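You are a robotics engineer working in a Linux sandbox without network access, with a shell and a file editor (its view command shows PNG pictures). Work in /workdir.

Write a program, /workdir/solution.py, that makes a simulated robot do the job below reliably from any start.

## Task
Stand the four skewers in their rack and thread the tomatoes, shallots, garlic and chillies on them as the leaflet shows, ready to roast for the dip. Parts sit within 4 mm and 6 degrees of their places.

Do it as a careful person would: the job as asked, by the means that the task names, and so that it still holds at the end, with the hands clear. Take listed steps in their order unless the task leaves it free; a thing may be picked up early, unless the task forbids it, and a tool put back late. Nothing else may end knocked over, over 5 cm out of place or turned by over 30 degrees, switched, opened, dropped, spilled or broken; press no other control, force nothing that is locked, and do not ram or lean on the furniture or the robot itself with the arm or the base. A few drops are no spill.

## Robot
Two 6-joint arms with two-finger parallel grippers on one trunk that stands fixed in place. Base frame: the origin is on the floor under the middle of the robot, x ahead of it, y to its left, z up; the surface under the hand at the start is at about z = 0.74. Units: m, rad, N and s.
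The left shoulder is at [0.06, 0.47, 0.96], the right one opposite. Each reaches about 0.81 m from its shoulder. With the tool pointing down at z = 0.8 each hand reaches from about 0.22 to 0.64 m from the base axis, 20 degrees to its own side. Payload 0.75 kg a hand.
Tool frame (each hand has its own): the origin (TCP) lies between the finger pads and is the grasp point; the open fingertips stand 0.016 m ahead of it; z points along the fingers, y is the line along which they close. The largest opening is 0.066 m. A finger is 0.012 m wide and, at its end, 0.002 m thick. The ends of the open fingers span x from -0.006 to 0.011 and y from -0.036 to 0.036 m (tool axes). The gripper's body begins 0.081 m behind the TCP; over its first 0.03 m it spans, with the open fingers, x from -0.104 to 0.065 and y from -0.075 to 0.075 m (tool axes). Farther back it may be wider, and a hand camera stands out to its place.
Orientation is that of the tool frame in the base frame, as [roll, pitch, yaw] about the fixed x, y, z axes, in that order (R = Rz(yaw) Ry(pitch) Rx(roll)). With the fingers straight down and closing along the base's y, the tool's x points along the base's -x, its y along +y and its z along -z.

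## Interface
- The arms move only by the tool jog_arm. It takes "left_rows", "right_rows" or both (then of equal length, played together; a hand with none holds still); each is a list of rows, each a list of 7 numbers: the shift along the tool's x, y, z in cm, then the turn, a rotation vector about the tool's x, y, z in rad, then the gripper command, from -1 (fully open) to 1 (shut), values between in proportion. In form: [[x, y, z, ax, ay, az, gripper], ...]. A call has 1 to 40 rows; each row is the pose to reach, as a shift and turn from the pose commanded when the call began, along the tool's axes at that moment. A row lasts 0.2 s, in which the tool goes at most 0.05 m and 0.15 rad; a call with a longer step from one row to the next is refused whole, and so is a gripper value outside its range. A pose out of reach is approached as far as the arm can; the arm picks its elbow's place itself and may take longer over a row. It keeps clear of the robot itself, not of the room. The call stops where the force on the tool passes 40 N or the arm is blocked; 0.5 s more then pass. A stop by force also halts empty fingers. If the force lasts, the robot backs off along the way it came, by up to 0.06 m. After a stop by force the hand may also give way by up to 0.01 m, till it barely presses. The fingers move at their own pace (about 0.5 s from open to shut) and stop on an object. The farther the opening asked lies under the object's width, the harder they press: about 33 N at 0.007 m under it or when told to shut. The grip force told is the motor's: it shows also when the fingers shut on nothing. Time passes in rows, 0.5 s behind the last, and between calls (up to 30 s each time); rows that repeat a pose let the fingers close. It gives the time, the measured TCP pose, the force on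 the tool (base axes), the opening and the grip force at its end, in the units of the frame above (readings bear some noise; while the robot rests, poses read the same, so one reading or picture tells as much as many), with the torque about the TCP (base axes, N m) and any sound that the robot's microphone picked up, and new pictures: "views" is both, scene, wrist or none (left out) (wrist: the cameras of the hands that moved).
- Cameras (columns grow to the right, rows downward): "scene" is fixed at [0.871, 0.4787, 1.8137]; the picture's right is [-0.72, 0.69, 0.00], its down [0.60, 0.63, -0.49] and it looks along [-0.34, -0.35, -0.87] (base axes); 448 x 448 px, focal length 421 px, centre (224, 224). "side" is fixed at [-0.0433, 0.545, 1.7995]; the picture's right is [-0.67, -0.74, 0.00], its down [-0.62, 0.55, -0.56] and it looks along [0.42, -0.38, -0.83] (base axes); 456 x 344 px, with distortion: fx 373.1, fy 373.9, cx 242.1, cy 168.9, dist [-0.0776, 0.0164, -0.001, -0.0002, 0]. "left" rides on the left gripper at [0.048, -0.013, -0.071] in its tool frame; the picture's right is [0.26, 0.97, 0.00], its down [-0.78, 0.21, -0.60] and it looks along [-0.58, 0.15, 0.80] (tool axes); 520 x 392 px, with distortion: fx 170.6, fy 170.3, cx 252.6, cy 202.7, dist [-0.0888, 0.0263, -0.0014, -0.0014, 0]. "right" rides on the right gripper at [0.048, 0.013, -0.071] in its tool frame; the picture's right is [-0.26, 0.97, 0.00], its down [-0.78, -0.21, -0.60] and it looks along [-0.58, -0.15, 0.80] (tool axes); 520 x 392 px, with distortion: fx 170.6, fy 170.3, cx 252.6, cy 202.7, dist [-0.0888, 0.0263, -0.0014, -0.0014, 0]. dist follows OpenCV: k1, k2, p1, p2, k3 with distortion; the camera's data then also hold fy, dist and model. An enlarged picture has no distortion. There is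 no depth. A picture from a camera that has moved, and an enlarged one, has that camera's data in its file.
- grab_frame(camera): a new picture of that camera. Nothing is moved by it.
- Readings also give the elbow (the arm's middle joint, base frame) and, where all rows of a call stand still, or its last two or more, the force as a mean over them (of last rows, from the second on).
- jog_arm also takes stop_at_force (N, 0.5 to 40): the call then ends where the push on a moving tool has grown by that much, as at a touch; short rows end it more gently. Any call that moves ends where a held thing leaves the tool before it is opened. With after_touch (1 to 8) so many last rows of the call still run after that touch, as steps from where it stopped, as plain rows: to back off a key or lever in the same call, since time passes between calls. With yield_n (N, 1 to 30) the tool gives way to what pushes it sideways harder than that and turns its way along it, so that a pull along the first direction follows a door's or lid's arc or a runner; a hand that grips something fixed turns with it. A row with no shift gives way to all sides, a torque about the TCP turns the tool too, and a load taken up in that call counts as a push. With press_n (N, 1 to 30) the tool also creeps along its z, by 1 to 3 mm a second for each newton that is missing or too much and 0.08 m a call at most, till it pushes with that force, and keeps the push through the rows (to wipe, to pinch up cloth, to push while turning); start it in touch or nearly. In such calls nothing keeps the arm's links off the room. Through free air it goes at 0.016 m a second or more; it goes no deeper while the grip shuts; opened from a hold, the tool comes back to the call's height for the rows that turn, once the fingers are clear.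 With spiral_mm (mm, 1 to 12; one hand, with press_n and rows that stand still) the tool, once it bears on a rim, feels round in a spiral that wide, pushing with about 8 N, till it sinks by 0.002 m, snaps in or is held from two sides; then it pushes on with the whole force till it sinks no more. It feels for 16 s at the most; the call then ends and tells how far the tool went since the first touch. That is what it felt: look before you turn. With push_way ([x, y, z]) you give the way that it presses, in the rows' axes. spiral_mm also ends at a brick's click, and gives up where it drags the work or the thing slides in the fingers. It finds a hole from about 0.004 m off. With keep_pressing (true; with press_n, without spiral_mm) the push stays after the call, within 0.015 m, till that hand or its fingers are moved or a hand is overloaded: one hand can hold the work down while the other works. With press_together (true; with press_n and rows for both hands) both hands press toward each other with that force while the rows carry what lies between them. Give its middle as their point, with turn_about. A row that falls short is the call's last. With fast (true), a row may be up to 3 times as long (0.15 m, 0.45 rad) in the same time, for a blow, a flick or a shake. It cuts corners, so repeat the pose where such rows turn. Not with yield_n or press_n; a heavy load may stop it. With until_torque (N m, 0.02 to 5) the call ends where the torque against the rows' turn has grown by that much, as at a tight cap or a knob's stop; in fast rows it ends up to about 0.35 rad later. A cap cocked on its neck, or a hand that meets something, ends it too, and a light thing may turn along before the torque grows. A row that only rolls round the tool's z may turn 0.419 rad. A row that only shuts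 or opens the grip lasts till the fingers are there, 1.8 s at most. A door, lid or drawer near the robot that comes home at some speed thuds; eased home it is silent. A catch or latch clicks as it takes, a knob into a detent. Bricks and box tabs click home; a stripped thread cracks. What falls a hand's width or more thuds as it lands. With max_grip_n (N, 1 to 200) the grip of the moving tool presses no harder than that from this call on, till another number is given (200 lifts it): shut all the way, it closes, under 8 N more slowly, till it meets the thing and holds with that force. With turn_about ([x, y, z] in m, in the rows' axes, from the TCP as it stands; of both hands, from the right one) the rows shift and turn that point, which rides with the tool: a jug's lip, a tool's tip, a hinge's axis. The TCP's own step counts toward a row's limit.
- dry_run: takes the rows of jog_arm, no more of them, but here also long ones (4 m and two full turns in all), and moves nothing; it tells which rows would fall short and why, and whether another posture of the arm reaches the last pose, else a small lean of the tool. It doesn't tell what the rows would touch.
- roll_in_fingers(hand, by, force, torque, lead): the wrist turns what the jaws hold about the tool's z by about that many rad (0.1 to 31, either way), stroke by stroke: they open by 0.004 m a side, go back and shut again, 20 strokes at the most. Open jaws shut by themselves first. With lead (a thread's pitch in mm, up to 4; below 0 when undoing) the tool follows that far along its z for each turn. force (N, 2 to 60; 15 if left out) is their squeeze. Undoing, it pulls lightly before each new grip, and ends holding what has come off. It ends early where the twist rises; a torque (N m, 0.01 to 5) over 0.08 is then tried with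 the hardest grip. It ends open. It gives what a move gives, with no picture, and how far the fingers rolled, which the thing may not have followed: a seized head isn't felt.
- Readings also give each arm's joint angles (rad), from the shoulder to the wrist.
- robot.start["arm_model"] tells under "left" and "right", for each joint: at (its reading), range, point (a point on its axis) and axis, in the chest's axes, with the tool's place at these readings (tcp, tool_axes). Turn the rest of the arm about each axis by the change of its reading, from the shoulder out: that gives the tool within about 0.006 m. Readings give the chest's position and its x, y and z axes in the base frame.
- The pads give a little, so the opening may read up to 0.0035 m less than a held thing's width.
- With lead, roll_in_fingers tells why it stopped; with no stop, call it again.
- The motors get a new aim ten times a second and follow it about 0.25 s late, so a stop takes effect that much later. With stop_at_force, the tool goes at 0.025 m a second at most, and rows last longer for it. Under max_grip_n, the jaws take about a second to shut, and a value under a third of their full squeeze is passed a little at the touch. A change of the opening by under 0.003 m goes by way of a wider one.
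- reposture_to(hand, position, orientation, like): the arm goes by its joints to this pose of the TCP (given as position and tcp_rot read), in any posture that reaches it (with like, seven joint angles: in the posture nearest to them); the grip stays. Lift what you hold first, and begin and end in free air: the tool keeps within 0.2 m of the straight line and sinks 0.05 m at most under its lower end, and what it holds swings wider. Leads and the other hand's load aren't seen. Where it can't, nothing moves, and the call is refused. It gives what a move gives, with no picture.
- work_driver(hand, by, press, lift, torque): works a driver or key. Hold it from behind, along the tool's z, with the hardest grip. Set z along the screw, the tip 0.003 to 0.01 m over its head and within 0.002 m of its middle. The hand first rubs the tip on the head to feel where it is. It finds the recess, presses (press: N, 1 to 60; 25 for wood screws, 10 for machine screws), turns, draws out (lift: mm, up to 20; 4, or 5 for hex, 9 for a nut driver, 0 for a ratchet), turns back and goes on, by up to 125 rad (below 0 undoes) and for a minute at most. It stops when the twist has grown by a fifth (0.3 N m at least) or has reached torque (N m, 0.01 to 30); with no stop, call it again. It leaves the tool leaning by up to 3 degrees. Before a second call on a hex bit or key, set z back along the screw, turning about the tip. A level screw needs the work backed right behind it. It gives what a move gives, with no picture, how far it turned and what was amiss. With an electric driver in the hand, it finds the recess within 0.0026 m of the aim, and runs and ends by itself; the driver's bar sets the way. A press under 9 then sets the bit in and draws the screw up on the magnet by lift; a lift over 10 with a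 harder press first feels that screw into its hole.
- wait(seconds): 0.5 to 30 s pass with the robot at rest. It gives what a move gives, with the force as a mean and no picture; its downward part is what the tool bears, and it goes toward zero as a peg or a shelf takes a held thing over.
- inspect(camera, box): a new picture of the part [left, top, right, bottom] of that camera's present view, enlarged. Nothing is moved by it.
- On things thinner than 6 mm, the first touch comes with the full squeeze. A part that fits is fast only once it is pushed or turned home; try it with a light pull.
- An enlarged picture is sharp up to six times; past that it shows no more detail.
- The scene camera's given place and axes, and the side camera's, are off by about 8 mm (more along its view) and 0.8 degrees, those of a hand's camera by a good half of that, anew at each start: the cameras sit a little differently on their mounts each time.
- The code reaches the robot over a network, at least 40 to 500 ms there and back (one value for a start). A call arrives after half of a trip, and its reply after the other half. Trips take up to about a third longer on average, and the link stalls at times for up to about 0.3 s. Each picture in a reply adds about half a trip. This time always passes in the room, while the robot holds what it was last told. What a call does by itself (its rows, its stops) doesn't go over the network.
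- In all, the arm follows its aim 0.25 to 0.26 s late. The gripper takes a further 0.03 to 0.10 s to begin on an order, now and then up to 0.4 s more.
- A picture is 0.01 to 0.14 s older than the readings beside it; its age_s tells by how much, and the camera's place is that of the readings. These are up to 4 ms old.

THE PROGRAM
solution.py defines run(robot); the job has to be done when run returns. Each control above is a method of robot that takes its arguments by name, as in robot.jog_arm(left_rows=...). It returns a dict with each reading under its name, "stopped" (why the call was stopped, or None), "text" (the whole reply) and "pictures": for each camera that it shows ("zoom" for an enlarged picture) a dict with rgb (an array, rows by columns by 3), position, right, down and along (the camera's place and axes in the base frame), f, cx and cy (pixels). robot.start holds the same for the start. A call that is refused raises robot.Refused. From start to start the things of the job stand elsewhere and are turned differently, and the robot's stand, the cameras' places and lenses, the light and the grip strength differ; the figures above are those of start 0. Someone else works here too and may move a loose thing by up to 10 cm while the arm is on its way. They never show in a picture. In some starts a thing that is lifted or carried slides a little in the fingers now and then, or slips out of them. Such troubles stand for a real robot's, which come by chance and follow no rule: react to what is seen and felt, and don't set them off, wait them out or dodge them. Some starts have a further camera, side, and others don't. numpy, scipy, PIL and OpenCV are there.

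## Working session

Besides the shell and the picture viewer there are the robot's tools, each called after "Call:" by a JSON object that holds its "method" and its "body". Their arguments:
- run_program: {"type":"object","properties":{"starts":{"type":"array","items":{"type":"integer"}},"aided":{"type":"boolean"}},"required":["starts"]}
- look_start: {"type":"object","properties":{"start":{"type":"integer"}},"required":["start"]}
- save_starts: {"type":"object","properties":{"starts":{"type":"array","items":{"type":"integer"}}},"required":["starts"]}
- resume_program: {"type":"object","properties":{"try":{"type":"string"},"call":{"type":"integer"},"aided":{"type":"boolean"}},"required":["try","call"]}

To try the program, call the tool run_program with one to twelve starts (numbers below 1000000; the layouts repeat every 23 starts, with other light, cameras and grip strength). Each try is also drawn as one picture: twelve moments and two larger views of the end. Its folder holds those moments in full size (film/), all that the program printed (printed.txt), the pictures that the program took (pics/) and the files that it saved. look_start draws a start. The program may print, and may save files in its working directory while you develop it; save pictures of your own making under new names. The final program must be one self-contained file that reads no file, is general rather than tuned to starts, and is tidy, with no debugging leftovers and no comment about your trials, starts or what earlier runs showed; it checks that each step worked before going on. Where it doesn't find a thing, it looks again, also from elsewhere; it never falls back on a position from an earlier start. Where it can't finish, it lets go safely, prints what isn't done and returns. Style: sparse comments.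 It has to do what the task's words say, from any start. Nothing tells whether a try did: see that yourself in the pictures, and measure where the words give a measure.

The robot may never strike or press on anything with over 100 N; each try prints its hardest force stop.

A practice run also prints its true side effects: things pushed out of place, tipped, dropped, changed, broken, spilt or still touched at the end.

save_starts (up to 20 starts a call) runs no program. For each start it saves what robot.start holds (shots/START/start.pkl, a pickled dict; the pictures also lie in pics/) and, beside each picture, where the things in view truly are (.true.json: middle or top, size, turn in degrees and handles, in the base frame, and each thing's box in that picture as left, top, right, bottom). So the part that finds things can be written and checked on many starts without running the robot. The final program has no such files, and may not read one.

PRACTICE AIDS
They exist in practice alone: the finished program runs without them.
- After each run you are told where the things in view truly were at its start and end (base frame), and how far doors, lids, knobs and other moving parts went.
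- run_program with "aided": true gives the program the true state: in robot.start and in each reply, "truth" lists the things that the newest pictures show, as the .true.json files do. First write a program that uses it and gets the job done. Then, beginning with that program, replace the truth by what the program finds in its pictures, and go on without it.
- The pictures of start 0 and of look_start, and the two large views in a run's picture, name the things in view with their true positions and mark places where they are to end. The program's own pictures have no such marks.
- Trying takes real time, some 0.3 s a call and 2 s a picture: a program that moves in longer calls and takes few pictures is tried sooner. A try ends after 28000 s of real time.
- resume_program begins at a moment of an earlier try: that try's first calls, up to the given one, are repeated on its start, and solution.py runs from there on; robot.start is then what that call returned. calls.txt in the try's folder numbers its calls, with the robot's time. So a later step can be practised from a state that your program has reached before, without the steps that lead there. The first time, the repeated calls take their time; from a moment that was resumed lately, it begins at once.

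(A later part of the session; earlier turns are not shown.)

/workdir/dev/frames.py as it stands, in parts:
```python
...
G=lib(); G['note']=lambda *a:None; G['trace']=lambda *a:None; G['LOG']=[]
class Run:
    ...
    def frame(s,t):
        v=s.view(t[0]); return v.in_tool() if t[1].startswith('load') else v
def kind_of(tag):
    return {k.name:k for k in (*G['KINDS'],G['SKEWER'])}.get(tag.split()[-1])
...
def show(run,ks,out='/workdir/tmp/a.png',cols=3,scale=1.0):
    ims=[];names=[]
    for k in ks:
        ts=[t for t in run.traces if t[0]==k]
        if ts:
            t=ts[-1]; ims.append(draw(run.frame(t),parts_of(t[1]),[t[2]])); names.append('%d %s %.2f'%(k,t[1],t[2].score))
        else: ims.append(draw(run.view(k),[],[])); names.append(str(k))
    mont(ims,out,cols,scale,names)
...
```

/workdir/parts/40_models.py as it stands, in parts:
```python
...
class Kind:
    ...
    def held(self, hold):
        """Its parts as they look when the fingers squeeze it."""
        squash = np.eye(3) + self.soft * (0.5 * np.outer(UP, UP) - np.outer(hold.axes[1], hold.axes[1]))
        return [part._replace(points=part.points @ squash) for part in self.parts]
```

View /workdir/tmp/a.png

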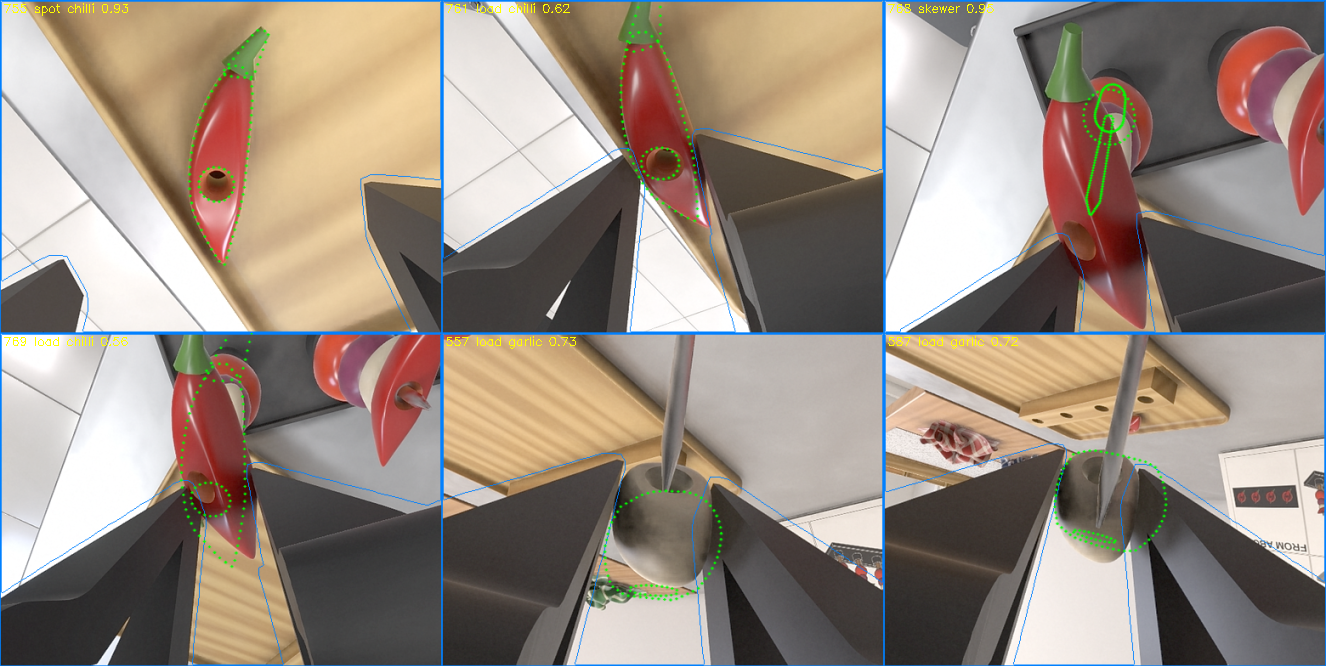

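```bash
cd /workdir; awk '$1>=530 && $1<=546' runs/015_start3/log.txt | cut -c1-150; awk '$1>=91 && $1<=165' runs/015_start14/log.txt | grep -v '~rack' | cut -c1-150 | head -30; python - <<'EOF'
import sys; sys.path.insert(0,'dev')
from frames import *
r=Run('015_start3'); show(r,[545,551,554],'tmp/a.png',3,0.85)
r=Run('015_start14'); ks=[t[0] for t in r.traces if 100<t[0]<=124 and t[1].startswith('load')]; print(ks); show(r,[max(k for k in ks if k<110),110,ks[-1]],'tmp/b.png',3,0.85)
a,b=cv2.imread('tmp/a.png'),cv2.imread('tmp/b.png'); cv2.imwrite('tmp/a.png',np.vstack([a,b]))
EOF
```

```text
531     ~rack 0.96/199 (1.0 0.0 0.0) [0 0 -0.6] [0 0 0]
531 garlic [0.675 0.451 0.749] 3 left [0.0 10.0] True 0.548 805.1
533     ~spot garlic 1.00/80 (1.0 1.0) [-7.2 -0.4 -0.2] [0.1 0.2 158.0] | vs true [ 9 -4  1] yaw -0 tilt 0/0
533 garlic [0.7 0.205 0.749] 3 left [10.0 35.0] True 1.2 810.9
535     ~spot garlic 0.98/80 (1.0 0.9) [-2.8 -0.2 0.0] [-0.1 -0.1 -14.2]
535 garlic [0.697 0.205 0.749] 3 left [10.0 35.0] True 1.2 814.1
537     ~spot garlic 1.00/80 (1.0 1.0) [-0.3 0.1 -0.4] [0 0 0]
539     ~spot garlic 0.74/160 (0.7 0.7) [-0.2 0.4 1.3] [0.2 0.1 -1.5]
543   shut -1.9 19.8 22.5 [-1.1 0.3 -1.5]
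545     ~load garlic 0.95/58 (0.9 0.9) [1.0 -0.1 -0.3] [1.2 1.0 -3.4]
92     ~spot skewer 0.85/134 (0.4 1.0 1.0) [-1.1 0.4 0.0] [0 0.4 0] | vs true [12  2  0] yaw -0 tilt 0/0
97   shut 0.837 2.7 4.0 [-0.443 -0.0306 0.445]
99     ~load skewer 0.89/67 (0.9 0.9) [-1.2 -0.3 0.5] [0.0 -1.2 0.0] | vs true [11  2 -1] yaw -0 tilt 1/1
105     ~load skewer 0.84/67 (1.0 0.7) [1.4 0.3 0.4] [-0.2 0.3 0.1] | vs true [6 2 1] yaw 0 tilt 0/1
108     ~load skewer 0.85/67 (1.0 0.7) [0 0.1 -0.2] [-0.1 -0.1 0.1] | vs true [6 1 1] yaw 0 tilt 0/1
108   aimed [0.7 -0.4 -1.7]
110     ~load skewer 0.69/61 (0.8 0.6) [-3.9 0.0 0.3] [0.3 -6.9 -0.1] | vs true [ 2 -4  2] yaw 0 tilt 7/1
110   entered [-0.7 0.2 -2.2] 5.7
110 TROUBLE the skewer did not go in
117     ~load skewer 0.74/64 (1.0 0.5) [3.4 0.1 -1.7] [0.1 3.7 0.0] | vs true [1 0 3] yaw 0 tilt 4/7
119     ~load skewer 0.81/64 (1.0 0.6) [0 -0.1 0.2] [0.1 0.1 -0.1] | vs true [2 1 3] yaw -0 tilt 0/3
119   aimed [0.3 1.0 2.7]
121     ~load skewer 0.68/62 (0.8 0.5) [-1.5 -0.6 0.4] [0.4 -2.0 -0.2] | vs true [0 0 3] yaw 0 tilt 2/4
121   entered [-0.2 -0.2 -1.4] 2.2
124   stood [2.0 1.0 5.3]
124 TROUBLE the skewer did not go home
131     ~load skewer 0.72/64 (1.0 0.4) [1.5 0.6 -0.8] [-0.3 2.0 0.1] | vs true [2 0 3] yaw -0 tilt 3/5
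134     ~load skewer 0.76/64 (1.0 0.5) [-0.1 0 -0.1] [0 -0.1 0] | vs true [1 0 3] yaw -0 tilt 1/3
134   aimed [-0.7 -0.7 -2.3]
136     ~load skewer 0.67/61 (0.8 0.5) [-3.3 -0.5 1.2] [0.3 -3.6 -0.2] | vs true [0 0 3] yaw -0 tilt 3/4
136   entered [-0.6 1.0 -1.7] 4.5
136 TROUBLE the skewer did not go in
143     ~load skewer 0.74/64 (1.0 0.4) [3.2 0.5 -1.4] [-0.2 3.5 0.1] | vs true [1 0 3] yaw 0 tilt 4/7
145     ~load skewer 0.77/64 (1.0 0.5) [0 0 0.2] [0 0.1 0] | vs true [2 1 3] yaw -0 tilt 1/4
145   aimed [-0.2 -0.3 2.5]
147     ~load skewer 0.71/62 (0.9 0.5) [-1.5 -0.2 0.5] [0.1 -2.0 -0.1] | vs true [0 1 3] yaw -0 tilt 1/5
147   entered [-0.275 0.298 0.0289] 2.1
150   stood [1.2 1.3 5.2]
150 TROUBLE the skewer did not go home
157     ~load skewer 0.77/64 (1.0 0.5) [1.7 0.2 -0.8] [-0.1 2.0 0.1] | vs true [1 0 3] yaw 0 tilt 3/6
[105, 108, 110, 117, 119, 121]
```

View /workdir/tmp/a.png

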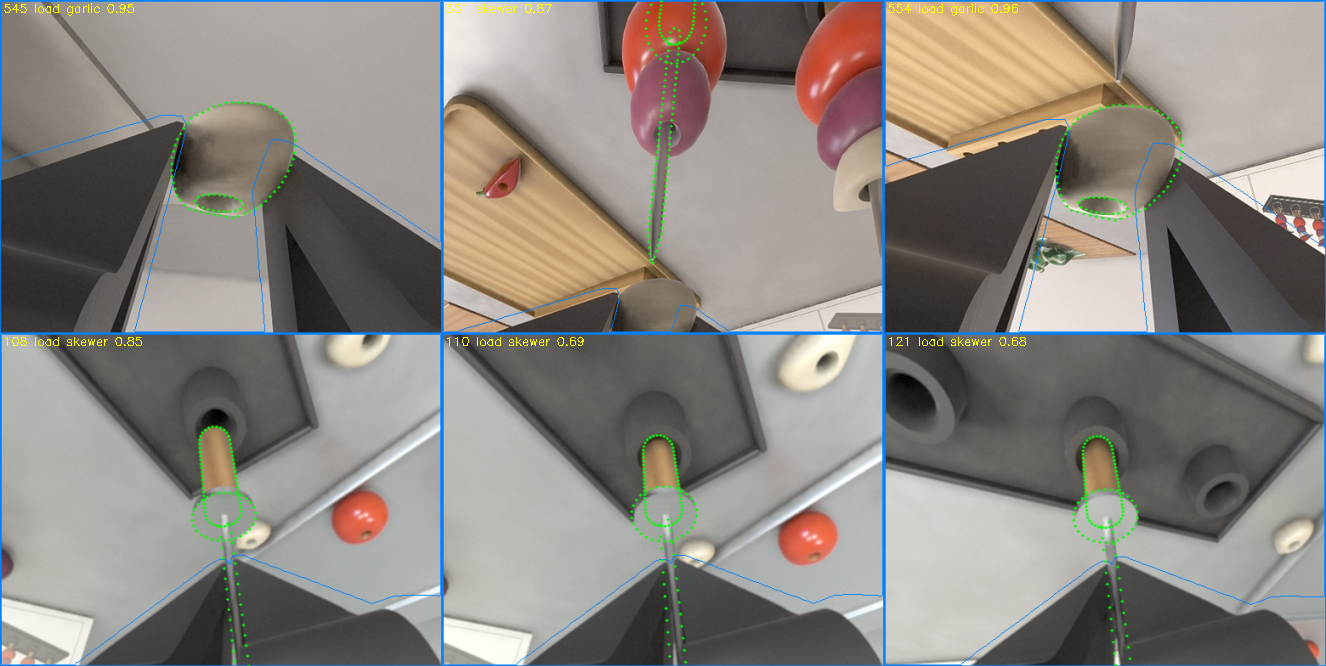

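```bash
cd /workdir; cat > tmp/ev3.py <<'EOF'
import sys; sys.path.insert(0,'dev')
from frames import *
unit,norm=G['unit'],G['norm']
for d in sys.argv[1:]:
    r=Run(d); seqs=[]; new=True
    for t in r.traces:
        if t[1].startswith('spot'): new=True
        if t[1].startswith('load') and 'skewer' not in t[1]:
            if new: seqs.append([]); new=False
            seqs[-1].append(t)
    print(d)
    for s in seqs:
        kind=kind_of(s[0][1]); h0=s[0][3]; out=[]
        for t in s[:5]:
            v=r.frame(t); ray=unit(h0.point-v.point); side=np.cross([0,1,0],ray)
            f=G['fit']([v],kind.held(h0),t[2].point,t[2].axes,[0.003,0.001,0.003,0.04,0.07,0.04])
            out.append('%5.1f/%4.1f'%((f.point-h0.point)@ray*1000,(f.point-h0.point)@side*1000))
        print('%4d %-7s el %2.0f'%(s[0][0],kind.name,np.degrees(np.arcsin(-ray@h0.axes[:,2]))),*out)
EOF
(python tmp/ev3.py 015_start3 > tmp/o1.txt & python tmp/ev3.py 015_start14 > tmp/o2.txt; wait); cat tmp/o1.txt tmp/o2.txt
```

```text
015_start3
 218 tomato  el 31   1.3/ 0.9   1.3/ 0.9   1.3/ 0.9   1.4/ 0.9
 253 tomato  el 31   1.0/ 0.9   0.9/ 1.0   0.9/ 1.0   1.0/ 1.0
 286 tomato  el 58   0.7/-1.4   0.4/-1.5   0.4/-1.5   0.4/-1.5
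 318 tomato  el 57   0.7/ 0.2   0.6/ 0.3   0.6/ 0.3   0.7/ 0.3
 347 shallot el 57  -0.3/-1.1  -0.2/-1.0  -0.3/-1.1  -0.2/-1.0
 380 shallot el 23  -2.8/ 0.3  -3.2/ 0.3  -3.2/ 0.3  -2.9/ 0.2
 414 shallot el 23  -2.6/ 0.6  -3.2/ 0.6  -2.9/ 0.6  -2.5/ 0.7
 444 shallot el 32  -2.1/ 0.6  -1.8/ 0.6  -1.8/ 0.6  -2.2/ 0.5
 473 garlic  el 59  -0.5/-0.6  -0.4/-0.6  -0.4/-0.6  -0.5/-0.6
 508 garlic  el 59  -0.6/-0.3  -0.6/-0.2  -0.7/-0.2  -0.8/-0.2
 545 garlic  el 25  -0.9/ 0.7  -2.4/ 0.8  -2.7/ 0.8  -4.9/-8.7  -4.7/-8.9
 614 garlic  el 48  -0.9/ 0.7  -1.3/ 0.6  -1.2/ 0.6  -1.2/ 0.6
 656 garlic  el 52  -0.5/-1.6  -0.6/-1.6  -0.6/-1.6  -0.6/-1.6
 687 chilli  el 70   0.3/-0.5  -0.1/-0.5  -0.1/-0.5  -0.1/-0.5
 724 chilli  el 28  -0.3/-0.3   0.3/-0.3   0.4/-0.3   0.3/-0.3
 761 chilli  el 60  -1.2/ 5.3  -4.9/11.0 -10.2/ 9.7  -6.9/ 7.4  -6.9/ 7.4
015_start14
  70 chilli  el 58   0.7/-0.5   0.9/-0.5
 314 tomato  el 32  -0.1/ 1.5  -0.3/ 1.6  -0.3/ 1.6  -0.1/ 1.6
 345 tomato  el 28   0.8/ 0.8   0.7/ 0.9   0.7/ 0.9   0.7/ 0.9
 375 tomato  el 26   0.2/ 0.9   0.2/ 0.9   0.2/ 0.9   0.2/ 0.9
 408 tomato  el 19  -1.1/ 1.0  -0.8/ 1.5  -0.8/ 1.4  -0.8/ 1.5
 443 shallot el 59  -1.5/ 0.7  -1.5/ 0.6  -1.5/ 0.7  -1.5/ 0.6
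 477 shallot el 50  -0.9/ 0.4  -0.7/ 0.5  -0.6/ 0.5  -0.6/ 0.5
 508 shallot el 71   0.8/ 0.0
 534 shallot el 25  -2.5/ 0.7  -3.1/ 0.8  -3.2/ 0.7  -3.0/ 0.8
 577 shallot el 11  -2.9/ 1.8  -1.3/ 3.3
 593 shallot el 26  -1.6/ 0.6  -2.5/ 0.5  -2.5/ 0.5  -2.5/ 0.5
 626 garlic  el 42  -0.8/ 0.9  -0.8/ 0.9  -0.8/ 0.9  -0.8/ 0.9
 662 garlic  el 33   0.6/ 0.5   0.5/ 0.6   0.6/ 0.6   0.8/ 0.6
 691 garlic  el 50  -0.3/ 0.2  -0.0/ 0.2  -0.1/ 0.2  -0.1/ 0.2
 725 garlic  el 49  -0.9/ 0.7  -1.2/ 0.6  -1.2/ 0.7  -1.4/ 0.7
 757 chilli  el 58   0.7/-0.4   0.0/-0.4   0.3/-0.5   0.2/-0.5
 792 chilli  el 43   1.1/ 0.7   1.2/ 0.9   1.2/ 0.9   1.4/ 0.9
 835 chilli  el 60  -1.2/ 0.1  -1.9/ 0.2  -1.9/ 0.2  -1.7/ 0.2
 868 chilli  el 26  -2.8/ 1.2  -2.8/ 1.3
 886 chilli  el 51   2.9/ 2.2   3.1/ 2.4   3.1/ 2.3   3.1/ 2.3
```

```bash
cd /workdir; awk '($1>=495 && $1<=514) || ($1>=556 && $1<=594) || ($1>=815 && $1<=828)|| ($1>=860 && $1<=888)' runs/015_start14/log.txt | grep -v '~rack\|~load\|~skewer' | cut -c1-150 | head -44; python - <<'EOF'
import sys; sys.path.insert(0,'dev')
from frames import *
r=Run('015_start3'); show(r,[598,822,880],'tmp/a.png',3,0.8)
r=Run('015_start14'); show(r,[197,560,818],'tmp/b.png',3,0.8)
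a,b=cv2.imread('tmp/a.png'),cv2.imread('tmp/b.png'); cv2.imwrite('tmp/a.png',np.vstack([a,b]))
EOF
```

```text
498     ~on shallot 0.95/160 (0.9 0.9) [-0.4 0.2 1.3] [-0.1 1.2 -9.0] | vs true [8 2 1] yaw -2 tilt 1/0
498   review shallot [-0.4 0.2 1.3] -9.0 True
498 shallot [0.418 0.0192 0.846] 1 left [150.0 -12.0] True 0.561 884.9
502     ~spot shallot 0.95/80 (1.0 0.9) [0.8 1.2 1.4] [-0.1 -1.0 1.9] | vs true [8 1 3] yaw -0 tilt 0/0
506   shut -0.314 27.4 28.6 [-0.142 -0.17 -0.722]
513   down 0 [0.9 -1.4 1.3] [-0.385 -0.434 0.16]
558     ~spot shallot 1.00/80 (1.0 1.0) [0 -0.7 0.6] [0.0 0.0 -9.6] | vs true [7 3 1] yaw 1 tilt 0/0
560     ~spot shallot 0.70/160 (0.6 0.8) [-0.1 0.2 0.4] [0 -0.1 -0.3] | vs true [6 3 2] yaw 0 tilt 0/0
564 TROUBLE the fingers did not get down to the shallot
566 shallot [0.637 0.0299 0.755] 2 left [230.0 50.0] False 9.7 1020.4
568     ~spot shallot 1.00/80 (1.0 1.0) [0.3 -0.3 -0.5] [0 0.1 0.3] | vs true [7 3 1] yaw 1 tilt 0/0
570     ~spot shallot 0.70/160 (0.7 0.8) [-0.1 0.2 0.5] [0 -0.1 -0.1] | vs true [7 3 2] yaw 0 tilt 0/0
575   shut -0.215 28.6 29.7 [-1.2 -0.3 -0.3]
583 shallot [0.33 0.241 0.758] 2 left [200.0 35.0] True 1.1 1061.9
585     ~spot shallot 1.00/80 (1.0 1.0) [-2.7 -1.0 0.4] [-0.3 -0.2 -0.6] | vs true [6 1 1] yaw 1 tilt 0/0
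587     ~spot shallot 0.99/160 (1.0 1.0) [0 0.1 0.4] [0.2 -0.1 1.3] | vs true [6 1 1] yaw 3 tilt 0/0
591   shut -0.463 26.9 28.3 [-1.4 1.6 -0.6]
815 chilli [0.58 -0.292 0.752] 2 right [0.0 10.0] True 1.3 1430.8
818     ~spot chilli 0.02/92 (0.0 0.0 0.0) [-3.5 1.5 0.7] [0.0 0.0 -26.9]
818 TROUBLE a chilli is not where it was
822 found chilli [0.591 -0.353 0.75]
822 chilli [0.591 -0.353 0.75] 2 right [0 0] True 0.444 1503.4
824     ~spot chilli 0.90/89 (1.0 1.0 0.5) [-4.1 -3.8 1.8] [0.1 -0.4 -131.0]
824 chilli [0.586 -0.357 0.752] 2 right [180.0 0.0] True 0.708 1509.4
826     ~spot chilli 0.93/87 (1.0 1.0 0.5) [0.2 0.3 -0.2] [0.3 0.3 0.2]
828     ~spot chilli 0.90/174 (0.9 1.0 0.5) [0 -0.1 -0.4] [0.2 -0.1 0]
860     ~spot chilli 0.89/90 (0.9 1.0 0.7) [-2.7 -1.1 0.5] [0 0 -0.4]
862     ~spot chilli 0.79/174 (0.8 0.8 0.7) [-0.6 -0.2 -1.4] [-0.2 -0.1 0.1]
866   shut -1.0 20.4 26.2 [-2.1 -0.4 -1.6]
874 chilli [0.311 0.0376 0.748] 1 left [0.0 10.0] True 0.482 1491.2
877     ~spot chilli 0.94/89 (1.0 1.0 0.6) [2.0 2.0 1.2] [0.4 0 0]
879     ~spot chilli 0.94/176 (1.0 1.0 0.6) [-0.3 0 -0.1] [-0.2 0.1 -0.1]
884   shut -1.4 15.5 15.8 [0.8 -0.7 -1.8]
```

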